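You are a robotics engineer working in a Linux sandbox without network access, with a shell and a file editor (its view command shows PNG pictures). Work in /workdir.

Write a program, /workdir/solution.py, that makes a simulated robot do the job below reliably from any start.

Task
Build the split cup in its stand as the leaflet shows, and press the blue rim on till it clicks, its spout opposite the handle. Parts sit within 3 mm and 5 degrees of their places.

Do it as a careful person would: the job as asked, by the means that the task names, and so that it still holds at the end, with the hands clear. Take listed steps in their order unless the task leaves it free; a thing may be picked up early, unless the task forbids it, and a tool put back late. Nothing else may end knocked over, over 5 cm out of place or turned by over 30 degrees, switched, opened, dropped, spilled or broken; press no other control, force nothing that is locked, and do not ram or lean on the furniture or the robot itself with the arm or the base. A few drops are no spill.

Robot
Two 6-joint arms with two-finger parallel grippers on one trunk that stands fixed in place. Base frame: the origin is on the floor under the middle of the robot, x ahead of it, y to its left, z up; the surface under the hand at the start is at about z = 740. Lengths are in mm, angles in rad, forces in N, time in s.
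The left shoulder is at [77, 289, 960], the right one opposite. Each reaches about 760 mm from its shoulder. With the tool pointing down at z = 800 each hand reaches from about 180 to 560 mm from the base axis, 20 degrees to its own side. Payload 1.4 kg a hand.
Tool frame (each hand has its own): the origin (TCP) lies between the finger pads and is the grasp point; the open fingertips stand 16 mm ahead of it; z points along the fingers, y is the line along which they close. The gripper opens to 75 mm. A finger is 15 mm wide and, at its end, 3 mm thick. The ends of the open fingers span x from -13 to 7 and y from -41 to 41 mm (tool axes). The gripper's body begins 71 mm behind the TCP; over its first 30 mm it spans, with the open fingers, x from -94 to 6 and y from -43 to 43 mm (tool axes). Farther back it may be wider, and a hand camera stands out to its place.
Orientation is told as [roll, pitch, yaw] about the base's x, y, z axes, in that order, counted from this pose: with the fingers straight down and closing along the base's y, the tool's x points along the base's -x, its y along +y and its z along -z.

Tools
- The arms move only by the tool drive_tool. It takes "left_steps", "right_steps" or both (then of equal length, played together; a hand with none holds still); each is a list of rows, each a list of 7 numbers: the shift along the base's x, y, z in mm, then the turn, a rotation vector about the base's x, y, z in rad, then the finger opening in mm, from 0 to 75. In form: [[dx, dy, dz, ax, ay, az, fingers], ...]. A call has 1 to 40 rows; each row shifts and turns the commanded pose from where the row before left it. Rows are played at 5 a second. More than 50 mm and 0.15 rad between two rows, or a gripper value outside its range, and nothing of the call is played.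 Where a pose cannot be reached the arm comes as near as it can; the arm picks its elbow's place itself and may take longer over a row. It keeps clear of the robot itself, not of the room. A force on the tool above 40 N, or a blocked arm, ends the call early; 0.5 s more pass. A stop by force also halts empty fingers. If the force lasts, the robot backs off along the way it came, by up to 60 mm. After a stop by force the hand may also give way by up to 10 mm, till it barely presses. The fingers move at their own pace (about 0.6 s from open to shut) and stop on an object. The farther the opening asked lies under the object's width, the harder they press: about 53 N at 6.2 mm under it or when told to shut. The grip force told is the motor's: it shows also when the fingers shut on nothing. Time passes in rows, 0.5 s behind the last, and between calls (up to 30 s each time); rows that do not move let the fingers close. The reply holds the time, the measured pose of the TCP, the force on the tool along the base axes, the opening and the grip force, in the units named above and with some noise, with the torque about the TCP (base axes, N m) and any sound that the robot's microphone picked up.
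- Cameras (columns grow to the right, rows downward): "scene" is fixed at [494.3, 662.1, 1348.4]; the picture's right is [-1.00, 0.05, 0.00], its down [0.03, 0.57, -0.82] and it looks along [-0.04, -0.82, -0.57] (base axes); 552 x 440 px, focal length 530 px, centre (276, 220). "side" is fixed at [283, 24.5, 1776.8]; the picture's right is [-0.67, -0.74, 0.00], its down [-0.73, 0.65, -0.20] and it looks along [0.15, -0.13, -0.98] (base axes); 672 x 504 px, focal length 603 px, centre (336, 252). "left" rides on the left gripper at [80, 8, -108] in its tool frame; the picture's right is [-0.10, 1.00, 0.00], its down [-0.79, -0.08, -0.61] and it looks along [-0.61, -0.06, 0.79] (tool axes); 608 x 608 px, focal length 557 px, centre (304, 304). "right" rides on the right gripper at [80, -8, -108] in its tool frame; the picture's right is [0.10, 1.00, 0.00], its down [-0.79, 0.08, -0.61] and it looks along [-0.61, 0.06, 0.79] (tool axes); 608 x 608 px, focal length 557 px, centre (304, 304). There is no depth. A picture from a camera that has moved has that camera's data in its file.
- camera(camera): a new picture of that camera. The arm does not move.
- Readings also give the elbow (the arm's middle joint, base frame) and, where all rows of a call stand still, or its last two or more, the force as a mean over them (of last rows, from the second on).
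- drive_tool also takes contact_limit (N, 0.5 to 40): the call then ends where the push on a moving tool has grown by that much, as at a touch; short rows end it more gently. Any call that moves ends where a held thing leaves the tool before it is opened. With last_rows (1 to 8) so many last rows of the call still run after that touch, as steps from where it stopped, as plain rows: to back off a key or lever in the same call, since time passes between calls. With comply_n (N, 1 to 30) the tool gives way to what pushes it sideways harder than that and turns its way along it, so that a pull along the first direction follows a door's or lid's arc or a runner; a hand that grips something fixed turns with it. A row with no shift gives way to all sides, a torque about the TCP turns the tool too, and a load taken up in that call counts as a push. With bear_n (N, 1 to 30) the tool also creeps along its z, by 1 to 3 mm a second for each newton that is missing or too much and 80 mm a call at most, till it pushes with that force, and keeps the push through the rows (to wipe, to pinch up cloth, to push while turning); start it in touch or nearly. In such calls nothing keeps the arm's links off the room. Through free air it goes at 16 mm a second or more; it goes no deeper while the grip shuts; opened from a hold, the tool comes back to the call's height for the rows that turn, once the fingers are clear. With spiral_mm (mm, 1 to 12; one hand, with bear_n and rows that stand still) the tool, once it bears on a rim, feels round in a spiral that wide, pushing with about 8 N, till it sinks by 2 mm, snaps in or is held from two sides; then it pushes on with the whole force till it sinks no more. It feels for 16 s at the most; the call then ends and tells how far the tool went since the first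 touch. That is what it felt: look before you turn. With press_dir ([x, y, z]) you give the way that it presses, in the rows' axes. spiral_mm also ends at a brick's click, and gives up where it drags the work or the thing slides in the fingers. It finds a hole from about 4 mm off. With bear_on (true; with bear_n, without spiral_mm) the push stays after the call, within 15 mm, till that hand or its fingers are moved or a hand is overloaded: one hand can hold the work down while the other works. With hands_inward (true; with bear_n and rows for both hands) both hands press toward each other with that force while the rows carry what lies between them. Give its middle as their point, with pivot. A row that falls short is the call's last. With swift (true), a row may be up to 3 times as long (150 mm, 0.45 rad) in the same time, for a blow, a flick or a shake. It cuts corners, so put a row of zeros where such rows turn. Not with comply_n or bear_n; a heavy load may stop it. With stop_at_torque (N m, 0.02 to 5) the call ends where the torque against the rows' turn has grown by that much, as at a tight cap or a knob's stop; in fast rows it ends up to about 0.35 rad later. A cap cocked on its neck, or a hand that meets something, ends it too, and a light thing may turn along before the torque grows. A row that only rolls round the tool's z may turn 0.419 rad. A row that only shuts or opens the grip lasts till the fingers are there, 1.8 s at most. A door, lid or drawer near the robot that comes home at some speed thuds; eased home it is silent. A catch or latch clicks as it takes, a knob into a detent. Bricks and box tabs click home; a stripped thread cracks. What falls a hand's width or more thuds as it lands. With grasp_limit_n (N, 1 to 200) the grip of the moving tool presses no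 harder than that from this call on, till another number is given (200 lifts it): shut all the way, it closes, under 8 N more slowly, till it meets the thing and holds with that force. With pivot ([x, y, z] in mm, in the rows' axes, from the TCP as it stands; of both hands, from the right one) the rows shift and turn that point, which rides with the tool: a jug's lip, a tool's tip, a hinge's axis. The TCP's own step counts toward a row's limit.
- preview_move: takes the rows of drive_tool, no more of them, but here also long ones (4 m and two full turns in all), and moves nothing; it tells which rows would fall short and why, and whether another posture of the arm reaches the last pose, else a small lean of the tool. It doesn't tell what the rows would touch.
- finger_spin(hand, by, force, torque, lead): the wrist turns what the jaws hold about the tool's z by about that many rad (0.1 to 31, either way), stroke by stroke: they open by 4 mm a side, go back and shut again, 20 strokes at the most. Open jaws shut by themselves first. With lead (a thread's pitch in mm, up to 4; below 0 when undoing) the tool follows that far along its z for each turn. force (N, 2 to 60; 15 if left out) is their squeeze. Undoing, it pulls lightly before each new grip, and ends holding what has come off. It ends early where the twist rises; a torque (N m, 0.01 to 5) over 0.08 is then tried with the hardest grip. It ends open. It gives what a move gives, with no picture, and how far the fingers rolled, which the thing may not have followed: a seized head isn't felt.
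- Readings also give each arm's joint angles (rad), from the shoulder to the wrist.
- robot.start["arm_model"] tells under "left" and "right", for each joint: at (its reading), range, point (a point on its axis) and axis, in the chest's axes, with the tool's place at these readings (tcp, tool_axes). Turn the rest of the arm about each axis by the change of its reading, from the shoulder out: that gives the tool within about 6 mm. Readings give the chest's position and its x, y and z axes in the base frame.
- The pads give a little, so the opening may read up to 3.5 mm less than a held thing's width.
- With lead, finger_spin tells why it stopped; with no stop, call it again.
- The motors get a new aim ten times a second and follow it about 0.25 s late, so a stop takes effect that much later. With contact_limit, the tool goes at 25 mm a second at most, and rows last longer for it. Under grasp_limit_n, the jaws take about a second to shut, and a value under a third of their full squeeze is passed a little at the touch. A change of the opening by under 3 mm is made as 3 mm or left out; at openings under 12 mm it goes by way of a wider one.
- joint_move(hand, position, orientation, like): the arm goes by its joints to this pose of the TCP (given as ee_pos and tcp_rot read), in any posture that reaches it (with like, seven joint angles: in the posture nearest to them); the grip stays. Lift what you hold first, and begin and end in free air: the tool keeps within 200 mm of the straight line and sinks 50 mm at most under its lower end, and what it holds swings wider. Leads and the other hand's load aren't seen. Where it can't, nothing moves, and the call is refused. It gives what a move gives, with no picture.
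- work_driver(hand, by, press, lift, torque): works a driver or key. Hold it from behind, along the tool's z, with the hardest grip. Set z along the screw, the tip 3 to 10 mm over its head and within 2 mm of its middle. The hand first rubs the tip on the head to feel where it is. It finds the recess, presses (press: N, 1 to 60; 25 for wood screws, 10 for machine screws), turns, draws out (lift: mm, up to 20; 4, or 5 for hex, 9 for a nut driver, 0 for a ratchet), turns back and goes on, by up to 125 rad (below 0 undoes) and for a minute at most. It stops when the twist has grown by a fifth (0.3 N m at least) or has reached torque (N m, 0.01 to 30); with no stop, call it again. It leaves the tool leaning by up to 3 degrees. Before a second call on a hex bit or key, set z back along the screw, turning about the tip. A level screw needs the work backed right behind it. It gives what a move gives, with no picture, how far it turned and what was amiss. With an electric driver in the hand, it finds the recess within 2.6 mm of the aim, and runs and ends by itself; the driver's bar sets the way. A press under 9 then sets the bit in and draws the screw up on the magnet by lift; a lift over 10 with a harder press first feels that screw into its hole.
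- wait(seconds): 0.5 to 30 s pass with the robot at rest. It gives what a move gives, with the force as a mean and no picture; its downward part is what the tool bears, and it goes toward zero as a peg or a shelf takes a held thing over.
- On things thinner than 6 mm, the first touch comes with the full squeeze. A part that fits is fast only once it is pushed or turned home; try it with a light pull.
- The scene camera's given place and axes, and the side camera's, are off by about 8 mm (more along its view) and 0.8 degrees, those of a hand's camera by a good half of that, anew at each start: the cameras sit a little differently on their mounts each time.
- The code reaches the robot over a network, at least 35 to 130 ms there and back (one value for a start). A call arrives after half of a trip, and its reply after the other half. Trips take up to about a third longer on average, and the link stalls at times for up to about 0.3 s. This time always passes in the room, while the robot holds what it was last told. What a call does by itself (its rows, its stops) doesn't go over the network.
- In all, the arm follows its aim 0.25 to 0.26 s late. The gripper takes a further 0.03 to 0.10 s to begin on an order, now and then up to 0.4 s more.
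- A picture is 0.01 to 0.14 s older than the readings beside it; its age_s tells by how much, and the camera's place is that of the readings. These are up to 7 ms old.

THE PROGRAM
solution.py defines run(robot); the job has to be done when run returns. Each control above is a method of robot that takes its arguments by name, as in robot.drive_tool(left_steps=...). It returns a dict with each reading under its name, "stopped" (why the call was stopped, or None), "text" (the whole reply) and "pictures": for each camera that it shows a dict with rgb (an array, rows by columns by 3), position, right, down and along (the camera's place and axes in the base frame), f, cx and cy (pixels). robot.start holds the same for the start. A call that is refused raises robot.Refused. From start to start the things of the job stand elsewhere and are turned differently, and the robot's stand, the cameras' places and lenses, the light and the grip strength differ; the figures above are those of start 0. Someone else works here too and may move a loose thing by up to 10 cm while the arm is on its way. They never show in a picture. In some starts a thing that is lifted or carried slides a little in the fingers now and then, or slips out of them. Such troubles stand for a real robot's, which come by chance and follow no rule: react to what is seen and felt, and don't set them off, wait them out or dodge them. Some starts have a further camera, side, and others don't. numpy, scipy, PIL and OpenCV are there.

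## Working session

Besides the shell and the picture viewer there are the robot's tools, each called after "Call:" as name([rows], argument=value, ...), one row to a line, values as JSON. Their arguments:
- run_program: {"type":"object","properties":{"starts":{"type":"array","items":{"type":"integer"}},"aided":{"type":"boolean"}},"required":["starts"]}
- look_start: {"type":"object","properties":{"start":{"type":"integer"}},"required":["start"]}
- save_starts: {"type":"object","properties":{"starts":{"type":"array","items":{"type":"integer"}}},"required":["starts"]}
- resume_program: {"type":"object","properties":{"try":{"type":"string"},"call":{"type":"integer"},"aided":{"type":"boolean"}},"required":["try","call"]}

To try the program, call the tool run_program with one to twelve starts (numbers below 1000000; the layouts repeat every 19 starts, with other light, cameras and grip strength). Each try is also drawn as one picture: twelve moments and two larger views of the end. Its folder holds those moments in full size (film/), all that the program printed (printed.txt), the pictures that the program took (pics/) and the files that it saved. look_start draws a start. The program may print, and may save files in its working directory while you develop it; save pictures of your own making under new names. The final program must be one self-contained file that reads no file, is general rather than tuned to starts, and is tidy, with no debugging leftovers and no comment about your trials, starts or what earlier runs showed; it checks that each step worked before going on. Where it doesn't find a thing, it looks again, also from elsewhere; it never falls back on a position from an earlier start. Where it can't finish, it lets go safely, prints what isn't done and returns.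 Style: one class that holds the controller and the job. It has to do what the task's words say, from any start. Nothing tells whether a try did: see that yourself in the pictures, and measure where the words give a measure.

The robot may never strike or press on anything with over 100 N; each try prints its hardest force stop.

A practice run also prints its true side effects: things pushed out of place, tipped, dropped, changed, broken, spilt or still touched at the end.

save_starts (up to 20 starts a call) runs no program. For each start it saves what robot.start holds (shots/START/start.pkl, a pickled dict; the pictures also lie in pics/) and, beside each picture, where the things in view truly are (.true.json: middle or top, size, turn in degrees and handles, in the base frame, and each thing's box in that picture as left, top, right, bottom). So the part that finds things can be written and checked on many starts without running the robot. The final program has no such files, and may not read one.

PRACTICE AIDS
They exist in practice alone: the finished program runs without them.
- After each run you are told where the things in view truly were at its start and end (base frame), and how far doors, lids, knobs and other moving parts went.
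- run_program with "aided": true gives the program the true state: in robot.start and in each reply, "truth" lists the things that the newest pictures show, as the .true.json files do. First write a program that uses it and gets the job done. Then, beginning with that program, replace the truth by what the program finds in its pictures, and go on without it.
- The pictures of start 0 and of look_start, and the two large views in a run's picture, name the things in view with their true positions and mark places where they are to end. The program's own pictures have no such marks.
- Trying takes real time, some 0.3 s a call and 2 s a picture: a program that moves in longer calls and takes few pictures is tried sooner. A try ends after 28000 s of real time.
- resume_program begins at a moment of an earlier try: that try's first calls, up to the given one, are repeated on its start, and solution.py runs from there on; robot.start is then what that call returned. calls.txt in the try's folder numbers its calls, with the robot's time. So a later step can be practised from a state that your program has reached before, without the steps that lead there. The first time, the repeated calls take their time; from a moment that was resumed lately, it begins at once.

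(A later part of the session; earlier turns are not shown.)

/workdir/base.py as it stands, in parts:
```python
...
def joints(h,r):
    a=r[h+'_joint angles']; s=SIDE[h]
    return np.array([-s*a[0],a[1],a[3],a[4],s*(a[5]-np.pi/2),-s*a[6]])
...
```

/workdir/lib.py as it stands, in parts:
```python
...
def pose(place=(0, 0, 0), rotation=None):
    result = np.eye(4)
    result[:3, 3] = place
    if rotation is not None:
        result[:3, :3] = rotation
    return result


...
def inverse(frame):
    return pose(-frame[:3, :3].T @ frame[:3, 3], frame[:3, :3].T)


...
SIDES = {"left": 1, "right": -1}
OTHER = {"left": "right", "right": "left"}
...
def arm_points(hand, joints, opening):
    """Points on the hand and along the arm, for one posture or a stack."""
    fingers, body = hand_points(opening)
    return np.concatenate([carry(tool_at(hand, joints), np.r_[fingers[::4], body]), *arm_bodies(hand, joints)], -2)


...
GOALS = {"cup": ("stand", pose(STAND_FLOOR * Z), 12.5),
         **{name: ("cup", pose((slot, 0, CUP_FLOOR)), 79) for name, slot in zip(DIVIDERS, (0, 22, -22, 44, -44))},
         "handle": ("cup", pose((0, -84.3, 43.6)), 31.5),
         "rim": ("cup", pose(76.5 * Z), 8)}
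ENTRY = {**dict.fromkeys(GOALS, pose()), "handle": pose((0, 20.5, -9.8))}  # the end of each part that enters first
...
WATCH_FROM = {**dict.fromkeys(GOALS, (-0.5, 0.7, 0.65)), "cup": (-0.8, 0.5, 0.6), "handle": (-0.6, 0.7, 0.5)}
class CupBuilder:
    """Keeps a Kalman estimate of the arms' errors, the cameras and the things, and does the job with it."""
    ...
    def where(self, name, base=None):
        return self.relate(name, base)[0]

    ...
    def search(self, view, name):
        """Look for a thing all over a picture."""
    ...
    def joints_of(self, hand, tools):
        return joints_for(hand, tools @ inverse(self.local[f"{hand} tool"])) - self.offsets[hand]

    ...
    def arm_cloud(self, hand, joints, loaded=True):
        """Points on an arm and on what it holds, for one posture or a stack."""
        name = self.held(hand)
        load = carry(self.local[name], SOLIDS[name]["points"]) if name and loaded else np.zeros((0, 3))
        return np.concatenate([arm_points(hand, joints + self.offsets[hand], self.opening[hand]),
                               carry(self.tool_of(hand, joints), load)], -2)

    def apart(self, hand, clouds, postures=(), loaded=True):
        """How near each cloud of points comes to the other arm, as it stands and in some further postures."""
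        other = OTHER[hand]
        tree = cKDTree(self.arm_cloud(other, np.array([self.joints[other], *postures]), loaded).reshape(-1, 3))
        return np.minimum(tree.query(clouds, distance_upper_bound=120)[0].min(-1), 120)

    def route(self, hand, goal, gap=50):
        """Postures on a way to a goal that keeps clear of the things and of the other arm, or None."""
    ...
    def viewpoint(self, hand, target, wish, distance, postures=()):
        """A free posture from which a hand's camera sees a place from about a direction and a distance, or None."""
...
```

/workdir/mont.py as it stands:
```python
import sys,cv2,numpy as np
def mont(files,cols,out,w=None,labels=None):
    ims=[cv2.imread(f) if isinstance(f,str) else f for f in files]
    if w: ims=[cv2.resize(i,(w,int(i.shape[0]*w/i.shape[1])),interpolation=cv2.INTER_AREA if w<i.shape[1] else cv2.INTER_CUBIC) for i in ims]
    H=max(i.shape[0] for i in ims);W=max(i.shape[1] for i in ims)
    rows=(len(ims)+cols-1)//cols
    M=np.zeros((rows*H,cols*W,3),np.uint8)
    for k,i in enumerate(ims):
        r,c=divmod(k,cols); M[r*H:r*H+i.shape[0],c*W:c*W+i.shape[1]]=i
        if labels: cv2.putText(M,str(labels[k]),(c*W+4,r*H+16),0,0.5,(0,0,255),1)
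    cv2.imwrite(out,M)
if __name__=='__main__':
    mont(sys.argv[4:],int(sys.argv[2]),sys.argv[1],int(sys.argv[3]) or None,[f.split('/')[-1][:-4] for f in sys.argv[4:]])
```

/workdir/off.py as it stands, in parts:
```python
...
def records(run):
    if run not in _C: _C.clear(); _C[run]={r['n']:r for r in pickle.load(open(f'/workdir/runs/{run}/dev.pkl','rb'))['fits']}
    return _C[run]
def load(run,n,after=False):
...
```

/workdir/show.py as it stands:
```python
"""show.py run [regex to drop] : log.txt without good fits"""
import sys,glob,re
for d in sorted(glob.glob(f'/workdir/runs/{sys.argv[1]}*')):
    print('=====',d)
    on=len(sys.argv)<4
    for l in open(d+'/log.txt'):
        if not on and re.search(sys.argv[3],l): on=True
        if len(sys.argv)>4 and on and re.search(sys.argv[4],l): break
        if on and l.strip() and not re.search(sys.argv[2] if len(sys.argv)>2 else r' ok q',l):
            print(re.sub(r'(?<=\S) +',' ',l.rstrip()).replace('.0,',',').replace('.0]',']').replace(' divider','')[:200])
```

View /workdir/v/m.png

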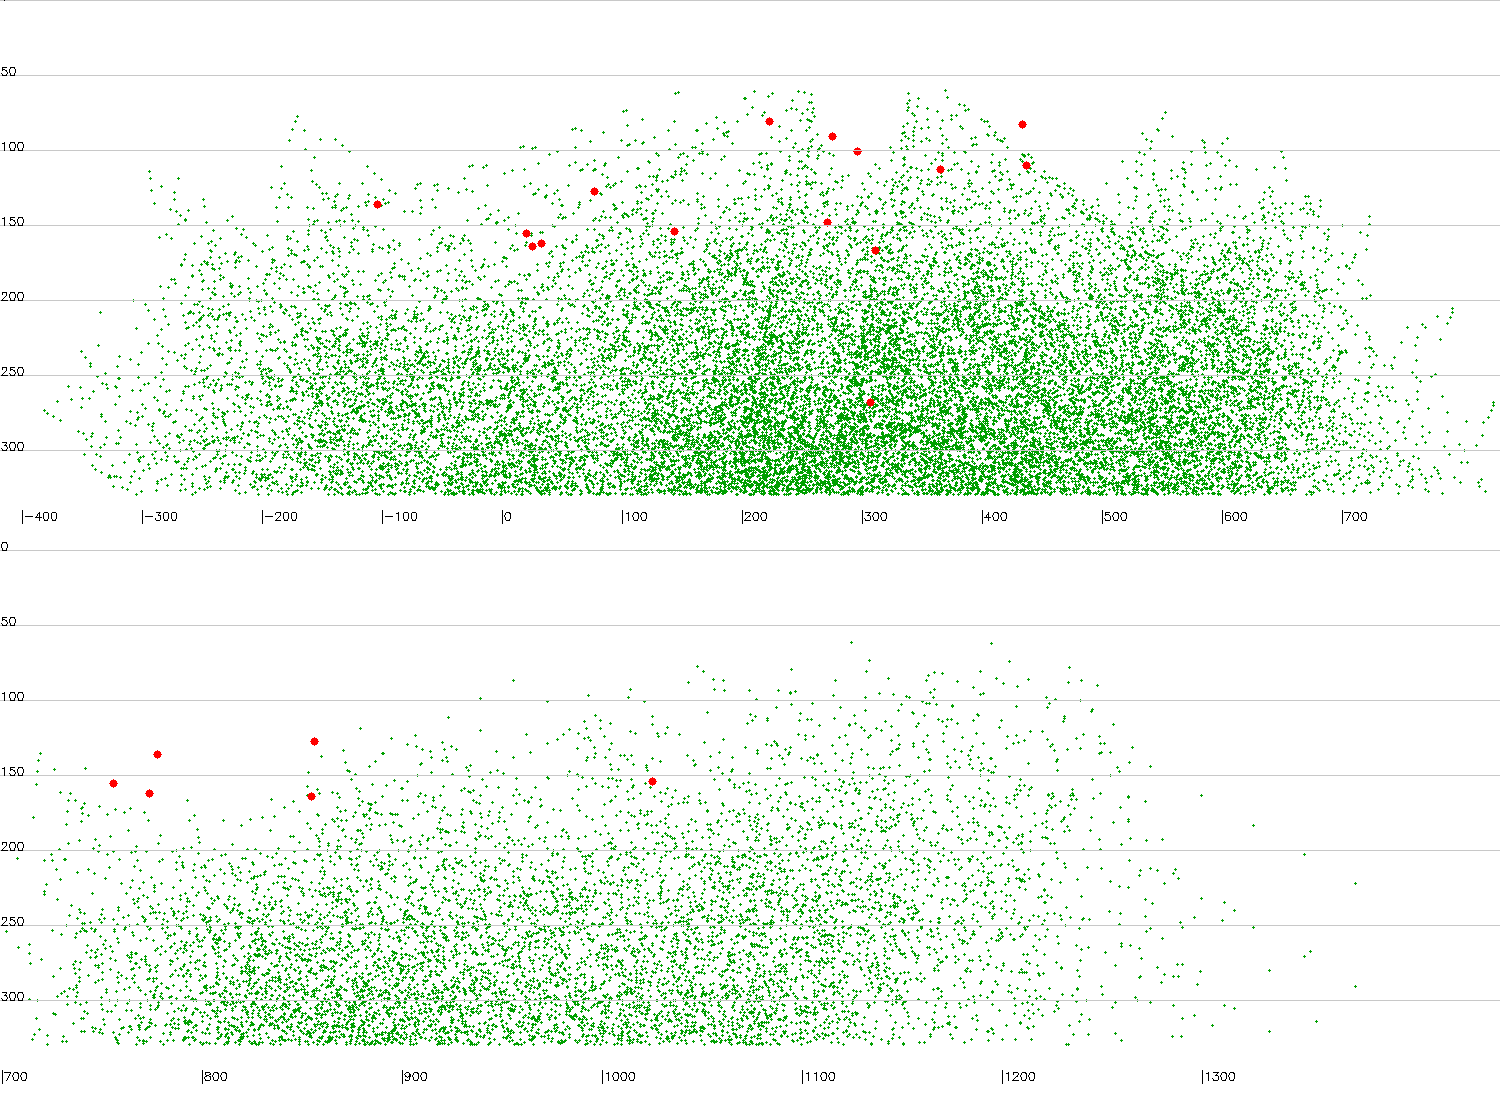

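```bash
cd /workdir && cat > t.py <<'EOF'
import pickle,re,collections
from lib import *
o=pickle.load(open('runs/016_start6/prev.pkl','rb'))
o+=[(np.array([-1.093,0.69,1.768,0.248,0.386,j]),t) for j,t in ((-1.5,'body'),(-.8,'body'),(0,''),(.8,''))]
P=np.array([arm_points('left',q,75) for q,t in o]); bad=np.array(['body' in t for q,t in o])
for x1,z1,x2,z2 in itertools.product((165,175,185,195),(900,),(140,160),(1060,)):
    hit=(((P[...,0]<x1)&(P[...,2]<z1))|((P[...,0]<x2)&(P[...,2]<z2))).any(1)
    print(x1,z1,x2,z2,'missed',(bad&~hit).sum(),'false',(~bad&hit).sum())
for i in np.flatnonzero(bad&~hit): print(o[i][0].round(2).tolist(),P[i][P[i][:,0].argmin()],o[i][1][:100])
for i in (-4,-3,-2): print(P[i][P[i][:116,0].argmin()])
EOF
python t.py; python show.py 014_start0 'reach c|FAILED' '> place c248' '> find' | cut -c1-170;  python show.py 014_start3 'reach c|FAILED|stand ok|board ok|cup ok' '> place c279' '> find' | cut -c1-150 | tail -32
```

```text
165 900 140 1060 missed 0 false 45
165 900 160 1060 missed 0 false 53
175 900 140 1060 missed 0 false 49
175 900 160 1060 missed 0 false 56
185 900 140 1060 missed 0 false 56
185 900 160 1060 missed 0 false 63
195 900 140 1060 missed 0 false 64
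195 900 160 1060 missed 0 false 70
[ 156.5 -153.3  863.3]
[144.1 -77.9 840.1]
[192.6  26.  848.2]
===== /workdir/runs/014_start0
 > place c248 t389 handle
  < plan left grip105 dir [ 23. -10. -97.] spot [[0.5, 0, -0.9, 327.3], [-0.9, 0, -0.5, -115.6], [0, 1, 0, 758.9]]
  > take c248 t389 handle
   o104 left handle ok q0.56 e19 s5 [-0. -2.4 -3.7 5.3 7.7 -2.5]
   o105 left handle ok q0.48 e14 s4 [ 0.6 -1.8 -2.5 0.6 -1.7 -5. ]
   o106 left handle ok q0.42 e10 s3 [-0.2 0. -1.7 3.1 3.2 3.4]
   < set_fingers left 0 -> 15.0 53.0
   < straight c266 [0.4 0. 2.5] F[0.8, -0.1, -2.6]
   o107 left handle ok q0.51 e5 s3 [ 0.1 1. -2.9 -5. -1. 0.6]
   < holds True w15.0 off [-254.9 144.7 46.1 1539.7 -313.6 -324.9] true [556, 231, 825] -113.0 90 err [15.6 -7.6 -3.1]
  < take True [571.6 223.4 821.9] true [556, 231, 825] -113.0 90 err [15.6 -7.6 -3.1]
  > put_down c268 t414 handle
   o108 left handle ok q0.50 e5 s0 [ 0. -0.4 -0.7 -3. 0.6 0.5]
   < holds True w15.0 off [ 74.1 -102.5 40.8 1542.1 406.7 404.4] true [309, -129, 819] -60.0 89 err [17.1 13.9 -1.9]
   < straight c274 [-0.7 -1.6 -5.4] F[0.2, 0.8, 5.4]
   > let_go c274 t431
    < set_fingers left 25 -> 25.0 0.2
    < straight c277 [-1.1 1. 3.1] F[0.2, -0.9, -2.8]
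  < put_down None [ 328. -113.9 762.4] true [313, -126, 763] -59.0 90 err [15. 12.1 -0.6]
  > confirm c278 t436 handle
   o109 right stand ok q0.65 e39 s1 [ 1.5 0.5 -2.3 -4. -2.6 -2.2]
   o109 right cup ok q0.74 e19 s1 [ 0.7 -1.2 1.5 -4.5 -0.7 0.9]
   o109 right board ok q0.68 e39 s1 [ 0.7 -0.7 -0.1 -0.3 3.8 -4. ]
   o110 right stand ok q0.69 e71 s1 [-0.2 -0. -0.6 -8.1 0.7 -5.5]
   o110 right cup ok q0.71 e25 s1 [ 1. -0.7 1.2 -4.1 -2.3 2.5]
   o110 right board ok q0.66 e41 s0 [ 0.6 -0.4 0. -0.4 3.5 -1.6]
   o111 right stand ok q0.69 e71 s1 [-0.5 -0.3 -0.1 -5.1 -0.7 -4.2]
   o111 right cup ok q0.75 e30 s1 [ 0.7 -0.8 0.9 -4.7 -3.2 1.6]
   o111 right board ok q0.69 e43 s0 [ 0.4 -0.3 -0.1 -0.2 2.5 -1.5]
  < confirm False None
   < straight c295 [-1.4 -0.2 1.4] F[-0.2, -1, -3.3]
   o108 left handle ok q0.69 e30 s2 [-0.2 -2.3 0.2 13.7 -0.6 1.7]
   < holds True w13.2 off [-382.7 50.7 46.7 1164.4 1286.3 1238.9] true [492, 234, 829] -176.0 90 err [ 1.6 -2.5 -3.4]
  < take True [493.6 231.5 825.6] true [492, 234, 829] -176.0 90 err [ 1.6 -2.5 -3.4]
  > put_down c297 t450 handle
   o109 left handle ok q0.70 e30 s1 [ 0.1 -0.4 0.7 1.5 0.6 1.4]
   < holds True w13.2 off [ -155.4 -115.2 41.9 949.3 -1582.6 -1585.9] true [333, 28, 824] -29.0 90 err [-2.9 -4.2 -2.3]
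   < straight c304 [ 0.2 -1.9 -0.4] F[-2.7, 4.4, 2.8]
   > let_go c304 t470
    < set_fingers left 25 -> 25.2 0.0
    < straight c307 [ 0.4 -1.5 -2.6] F[-1.2, 0.1, -3.7]
  < put_down None [331. 22.2 760.8] true [334, 27, 763] -29.0 90 err [-3. -4.8 -2.2]
  > confirm c308 t476 handle
   o110 left handle ok q0.41 e9 s1 [ 0.4 -1.2 0.4 2.4 -28.1 -6.1]
  < confirm True [330.8 25.6 761.9] true [334, 27, 763] -29.0 90 err [-3.2 -1.4 -1.1]
  < plan right grip98 dir [ 13. 22. -97.] spot [[-0.9, -0, 0.5, 331.2], [0.5, -0, 0.9, 20.5], [0, 1, 0, 761.9]]
  > take c310 t479 handle
   o111 right handle BAD q0.26 e-8 s3 [ 0.6 -1.8 -0.3 2.9 19.1 6.8]
  < take False [330.8 25.6 761.9] true [334, 27, 763] -29.0 90 err [-3.2 -1.4 -1.1]
  > confirm c314 t496 handle
   o112 left handle ok q0.40 e8 s1 [-1.9 -1.9 -1. 0.4 -2.8 -5.2]
  < confirm True [331.8 23.9 761.6] true [334, 27, 763] -29.0 90 err [-2.2 -3.1 -1.4]
  < plan right grip47 dir [ 60. -36. -71.] spot [[0, -0.9, -0.5, 330.3], [0, 0.5, -0.9, -59.5], [1, 0, 0, 746]]
  > take c316 t500 handle
   o113 right handle BAD q0.40 e5 s5 [ 2.6 -2.2 -2. 3.1 6.5 -2.6]
   o114 right handle BAD q0.36 e2 s6 [ 3.6 -2.3 -1.3 0.2 6. -2.5]
   o115 right handle BAD q0.31 e-3 s11 [ 5.6 -2.5 -0.7 -0.8 2. 3.2]
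   < set_fingers right 0 -> 0.0 42.4
   < set_fingers right 30 -> 29.8 0.1
  < take False [331.8 23.9 761.6] true [330, 15, 763] -29.0 90 err [ 1.8 8.9 -1.4]
  > confirm c345 t542 handle
  < confirm False None
```

```bash
cd /workdir && python mont.py v/m.png 3 560 runs/014_start0/o{106_left,109_right,110_right}.jpg runs/014_start3/o{110_left,111_right,114_right}.jpg
```

```text
(no output)
```

View /workdir/v/m.png

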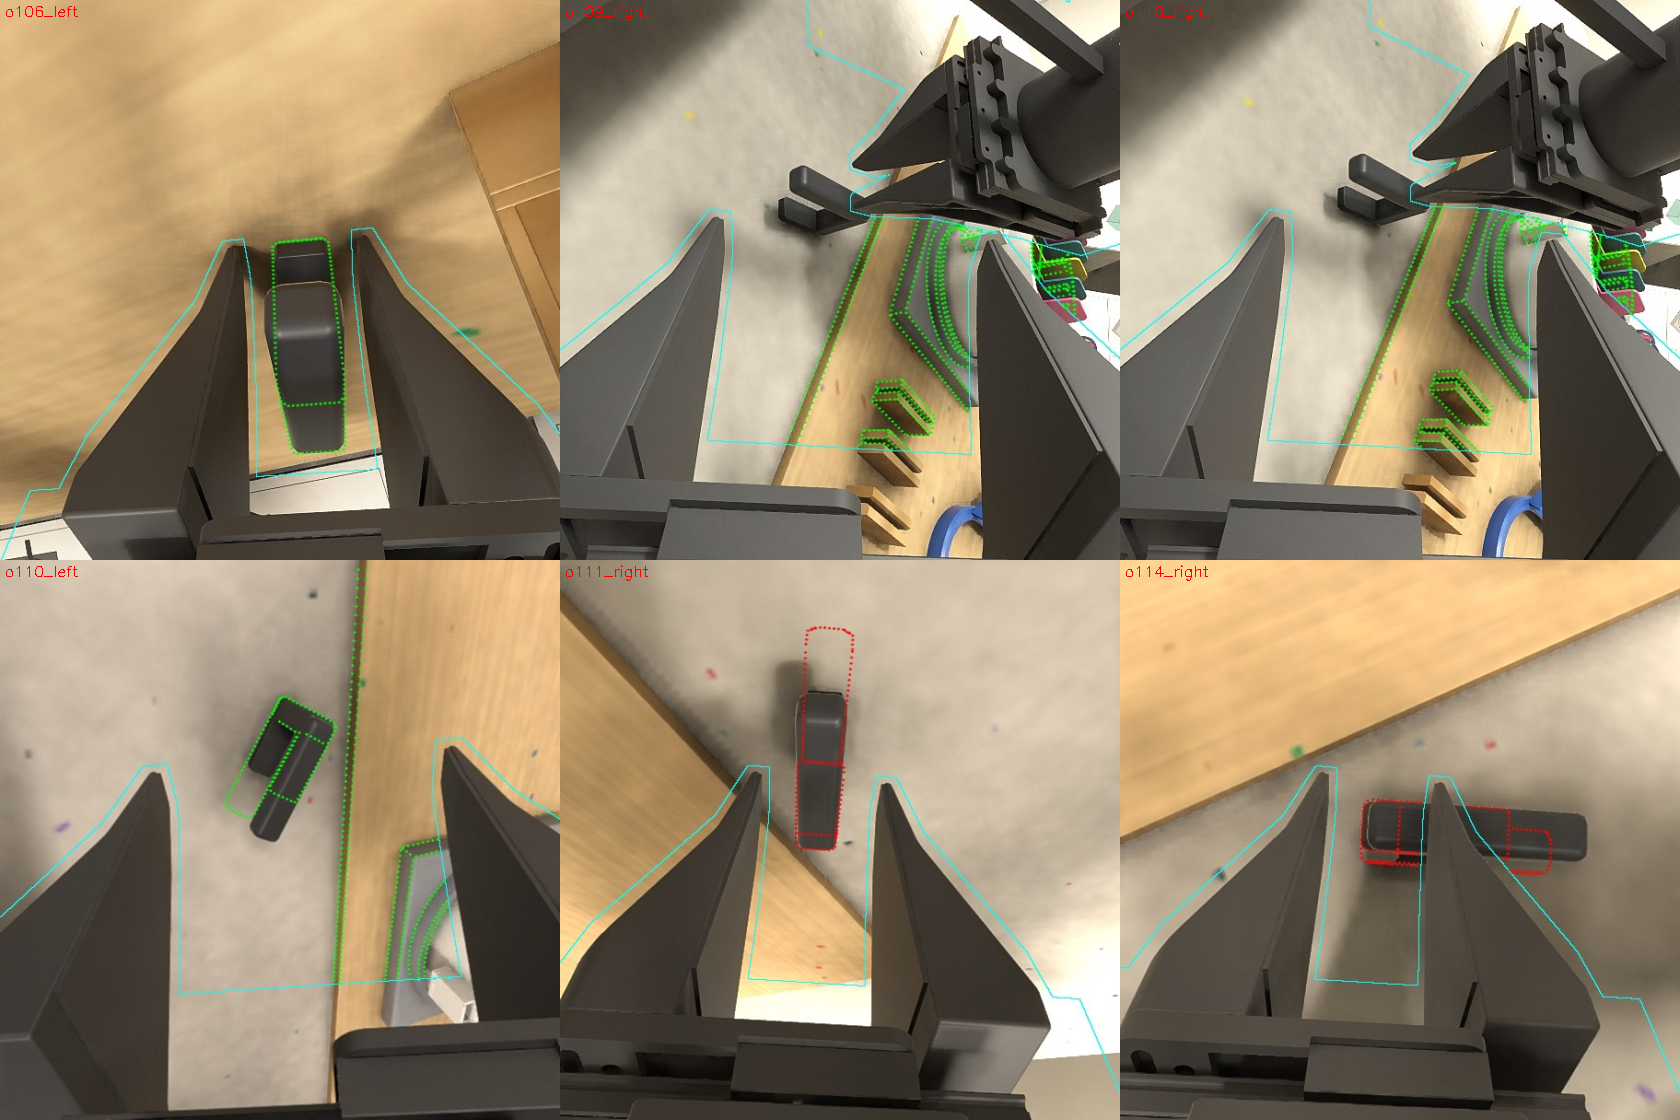

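```bash
cd /workdir && python show.py 014_start2 'reach c| ok q' '> place c285' | cut -c1-160; cat > off2.py <<'EOF'
import pickle,glob,lib
from lib import *
def state(run,call):
    d=pickle.load(open(glob.glob(f'runs/{run}')[0]+'/dev.pkl','rb'))
    b=CupBuilder.__new__(CupBuilder); b.__dict__.update(pickle.loads(d['states'][call]))
    b.reply=min(d['fits'],key=lambda f:abs(f['call']-call))['reply']; return b
EOF
cat off.py | head -30
```

```text
===== /workdir/runs/014_start2
 > place c285 t404 rim
  < plan right grip54 dir [ -1. 64. -77.] spot None
  > take c285 t404 rim
   < set_fingers right 0 -> 12.1 57.5
   < straight c299 [2.6 2.2 4.8] F[-0.2, 0.1, -3.4]
   < holds True w12.1 off [ 217.7 115.6 -47.4 -13.7 7.6 1583.8] true [621, -192, 811] 2.0 2 err [-3.5 1.4 -4.5]
  < take True [ 617.5 -190.6 806.5] true [621, -192, 811] 2.0 2 err [-3.5 1.4 -4.5]
  > insert c301 t424 rim
   < watch FAILED ('left', array([500.4, 12.3, 848.1]), array([-0.5, 0.7, 0.7]), 240)
   < holds True w12.1 off [ -6.9 0.3 30. 13.3 2.7 -13.9] true [518, 21, 890] -88.0 0 err [-3.6 -1.5 -4.2]
   < holds True w12.1 off [ 0.1 0.8 13.2 5. -0.2 -5.5] true [519, 14, 873] -87.0 0 err [-4.1 -1.1 -4. ]
   < straight c313 [ 0.2 -0.1 -5.9] F[-0.4, 1.2, 4.3]
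   < holds True w12.1 off [-0.4 0.8 3.3 8.3 2.6 6.4] true [518, 15, 864] -87.0 0 err [-3. -1.4 -4.9]
   > let_go c316 t444
    < set_fingers right 21 -> 21.1 0.1
    < straight c319 [-2.4 0. -2.5] F[0.7, 1.5, -2.6]
  < insert None [514.4 13. 859. ] true [518, 14, 861] -87.0 0 err [-3.6 -1. -2. ]
  < inspect True off [-0.1 -3.3 2.9 26. 46.1 43.9] true [518, 14, 861] -87.0 0 err [-8. -1.2 -2.1]
  > press_home c322 t450 rim
   < straight c335 [-1.6 1.7 -3. ] F[-1.2, -1.9, 4.2]
   < straight c344 [ 0.4 1. -0.5] F[-1.2, -1.6, 3.3]
   < bear 5 [[-1.2, -0.6, 7.6], [-0.8, -0.2, 7.6]]
   !! 346 None ['heard: snap']
   < bear 9 [[-6.4, -1.6, 11], [6.1, -1.1, 15.7]]
   < bear 0 [[3.5, 0, 2.4], [4.7, -1.9, 1.6]]
  < press_home None [514.2 12.5 857.3] true [519, 15, 860] -87.0 0 err [-4.8 -2.5 -2.7]
  < inspect True off [ 0.1 1.2 0.8 7.2 -2.5 34.7] true [519, 15, 860] -87.0 0 err [-5.1 -2.1 -3.7]
 < place None [513.9 12.9 856.3] true [519, 15, 860] -87.0 0 err [-5.1 -2.1 -3.7]
"""offline access to a dev run's pictures and states"""
import glob,os,json
from lib import *
from mont import mont
class _R: Refused=Exception
_C={}
def records(run):
    if run not in _C: _C.clear(); _C[run]={r['n']:r for r in pickle.load(open(f'/workdir/runs/{run}/dev.pkl','rb'))['fits']}
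    return _C[run]
def load(run,n,after=False):
    R=records(run); r=R[n]; s=R.get(n+1,r) if after else r
    b=CupBuilder.__new__(CupBuilder)
    b.parent,b.local,b.offsets,b.joints,b.reply=dict(s['parent']),dict(s['local']),dict(s['offsets']),dict(r['joints']),r['reply']
    b.covariance=s['cov'].astype(float); b.white={r['camera']:r['white']}; b.opening={h:b.width(h) for h in SIDES}
    b.__dict__.update(r.get('more',{}))
    f=sorted(x for x in glob.glob(f'/workdir/runs/{run}/pics/*.png') if not os.path.basename(x).startswith('000'))[n-1]
    assert r['camera'] in f,f
    rgb=cv2.imread(f)[...,::-1]; v=b.view(r['camera'],{**r['picture'],'rgb':rgb}); v.update(rgb=rgb,fits=r['fits'])
    return b,v
def draw(view,items,scale=1,crop=True,others=()):
    im=cv2.resize(view['rgb'][...,::-1].copy(),None,fx=scale,fy=scale,interpolation=cv2.INTER_CUBIC); allp=[]
    for k,(s,T) in enumerate(items):
        o=outline(view,s,T,[x for j,x in enumerate(items) if j!=k]+list(others),spacing=7/scale)
        for p in (project(view,carry(T,o['points']))+.5)*scale-.5:
            allp.append(p); cv2.circle(im,(int(p[0]*16),int(p[1]*16)),12,[(0,0,255),(0,255,0),(255,0,255)][k%3],-1,cv2.LINE_AA,4)
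    if crop and allp:
        a=np.array(allp); lo=np.maximum(a.min(0)-20,0).astype(int); hi=(a.max(0)+20).astype(int); im=im[lo[1]:hi[1],lo[0]:hi[0]]
    return im
import inspect
exec(inspect.getsource(outline).replace('def outline','def outline2').replace('return {','return {"index":index,"share":share[keep],'))
```

```bash
cd /workdir && cat > t.py <<'EOF'
from off import *
import re
for run,name,hand,call in (('014_start2','rim','right',302),('014_start2','cup','left',None)):
    R=records(run)
    n=[k for k,r in R.items() if r['parent'].get(name)==hand+' tool'][1]
    b,v=load(run,n); other=OTHER[hand]
    parent,goal,depth=GOALS[name]
    target=lambda up:b.where(parent)@pose(up*Z)@goal@inverse(b.local[name])
    postures=[b.joints_of(hand,target(u)) for u in (0,depth+25)]
    mouth=(b.where(parent)@pose(depth*Z)@goal@ENTRY[name])[:3,3]
    j=b.viewpoint(other,mouth,np.multiply(WATCH_FROM[name],(1,SIDES[other],1)),240,postures)
    print(n,j,b.joints[other], None if j is None else b.route(other,j) is not None)
    if j is not None: print(b.apart(other,b.arm_cloud(other,j)),b.arm_cloud(other,j)[:,0].min())
d=pickle.load(open('runs/014_start2/dev.pkl','rb'))
np.set_printoptions(precision=3)
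for m in d['moves']:
    if np.abs(m[4]-m[3][-1]).max()>0.06: print(m[-1],m[0],len(m[3]),m[1],m[3][-1],m[4],m[5])
EOF
python t.py
```

```text
115 [ 0.1  0.2  2.1  0.7 -1.  -0.1] [ 0.4 -0.2  1.9  1.1  0.   0.1] True
69.73882215240755 70.81922881199041
17 None [-0.2  0.9  1.1  0.9  0.9  1.3] None
250 left 2 [-0.199  0.671  1.996  0.592 -0.306 -1.19 ] [-0.206  0.731  2.004  0.537 -0.275 -1.2  ] [-0.198  0.674  1.991  0.597 -0.306 -1.19 ] [-2.5, 2.3, 14.7]
252 left 2 [-0.198  0.674  1.992  0.596 -0.307 -1.189] [-0.205  0.739  2.     0.537 -0.287 -1.175] [-0.198  0.681  1.984  0.604 -0.317 -1.183] [-3.6, 2.7, 15.3]
253 left 2 [-0.198  0.681  1.984  0.604 -0.317 -1.183] [-0.211  0.742  1.992  0.547 -0.277 -1.176] [-0.198  0.685  1.978  0.609 -0.317 -1.183] [-1.1, 3.2, 14.2]
254 left 2 [-0.198  0.685  1.978  0.609 -0.317 -1.183] [-0.213  0.746  1.986  0.554 -0.274 -1.176] [-0.198  0.685  1.978  0.609 -0.317 -1.183] [-2.4, 3.5, 14.8]
256 left 2 [-0.198  0.687  1.975  0.613 -0.317 -1.183] [-0.216  0.747  1.983  0.558 -0.273 -1.176] [-0.198  0.687  1.975  0.614 -0.317 -1.183] [-2.3, 3.6, 15.2]
346 right 4 [0.34  0.837 1.12  0.859 0.319 0.75 ] [0.339 0.919 1.166 0.887 0.246 0.728] [0.34  0.839 1.126 0.853 0.317 0.749] [-6.4, -1.6, 11.0]
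346 left 4 [-0.328  0.88   1.039  1.    -0.282 -0.595] [-0.328  0.96   1.082  1.01  -0.203 -0.574] [-0.328  0.88   1.046  0.991 -0.28  -0.593] [6.1, -1.1, 15.7]
```

```bash
cd /workdir && grep -h "handle ok" runs/014_start0/log.txt | tail -3; grep -h "handle ok" runs/014_start3/log.txt | tail -3; cat runs/01[04]*/log.txt | python -c "
import sys,re,collections,numpy as np
d=collections.defaultdict(list)
for l in sys.stdin:
    m=re.search(r'o\d+ (\w+) (.*) (ok|BAD) q([\d.]+)',l)
    if m: d[(m[2].split()[-1],'hand' if m[1] in('left','right') else m[1])].append(float(m[4]))
for k,v in sorted(d.items()): print(k,len(v),np.percentile(v,[0,5,25,50,75]).round(2))
"; a=$(grep -h "handle ok" runs/014_start0/log.txt | tail -1 | awk '{print $1"_"$2}'); b=$(grep -h "handle ok" runs/014_start3/log.txt | tail -1 | awk '{print $1"_"$2}'); python mont.py v/m.png 3 500 runs/014_start0/$a.jpg runs/014_start3/$b.jpg runs/014_start3/o002_side.jpg
```

```text
   o118 left handle ok q0.67 e16 s0 [ 0.2 -3.  -0.7 -0.6  0.1 -1.9]
   o126 left handle ok q0.52 e7 s1 [-4.8  1.1  4.5 -2.4  7.7 -1.1]
    o129 left handle ok q0.44 e13 s9 [ -3.6   0.7   1.6  -2.1 169.7  18.8]
   o112 left handle ok q0.40 e8 s1 [-1.9 -1.9 -1.   0.4 -2.8 -5.2]
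   o120 scene handle ok q0.61 e14 s0 [ -1.7   0.2  -1.4  -0.2 -13.8   2.7]
    o121 right handle ok q0.57 e20 s3 [  1.2  -0.2  -2.   -0.2   3.5 -13.4]
('board', 'hand') 109 [0.57 0.62 0.66 0.71 0.8 ]
('board', 'scene') 10 [0.56 0.62 0.74 0.75 0.77]
('board', 'side') 17 [0.56 0.57 0.59 0.65 0.67]
('cup', 'hand') 549 [0.   0.6  0.68 0.73 0.75]
('cup', 'scene') 22 [0.21 0.22 0.66 0.72 0.74]
('cup', 'side') 24 [0.6  0.62 0.71 0.75 0.76]
('divider', 'hand') 567 [0.37 0.64 0.73 0.8  0.83]
('divider', 'scene') 3 [0.78 0.78 0.8  0.82 0.83]
('divider', 'side') 33 [0.32 0.54 0.69 0.77 0.8 ]
('handle', 'hand') 129 [0.03 0.4  0.63 0.7  0.74]
('handle', 'scene') 2 [0.52 0.52 0.54 0.56 0.59]
('handle', 'side') 9 [0.56 0.56 0.58 0.68 0.76]
('rim', 'hand') 115 [0.43 0.49 0.55 0.66 0.72]
('rim', 'scene') 10 [0.6  0.62 0.66 0.68 0.76]
('rim', 'side') 13 [0.7  0.72 0.75 0.76 0.77]
('stand', 'hand') 261 [0.43 0.63 0.69 0.72 0.75]
('stand', 'scene') 25 [0.45 0.55 0.67 0.7  0.72]
('stand', 'side') 32 [0.5  0.6  0.7  0.74 0.76]
```

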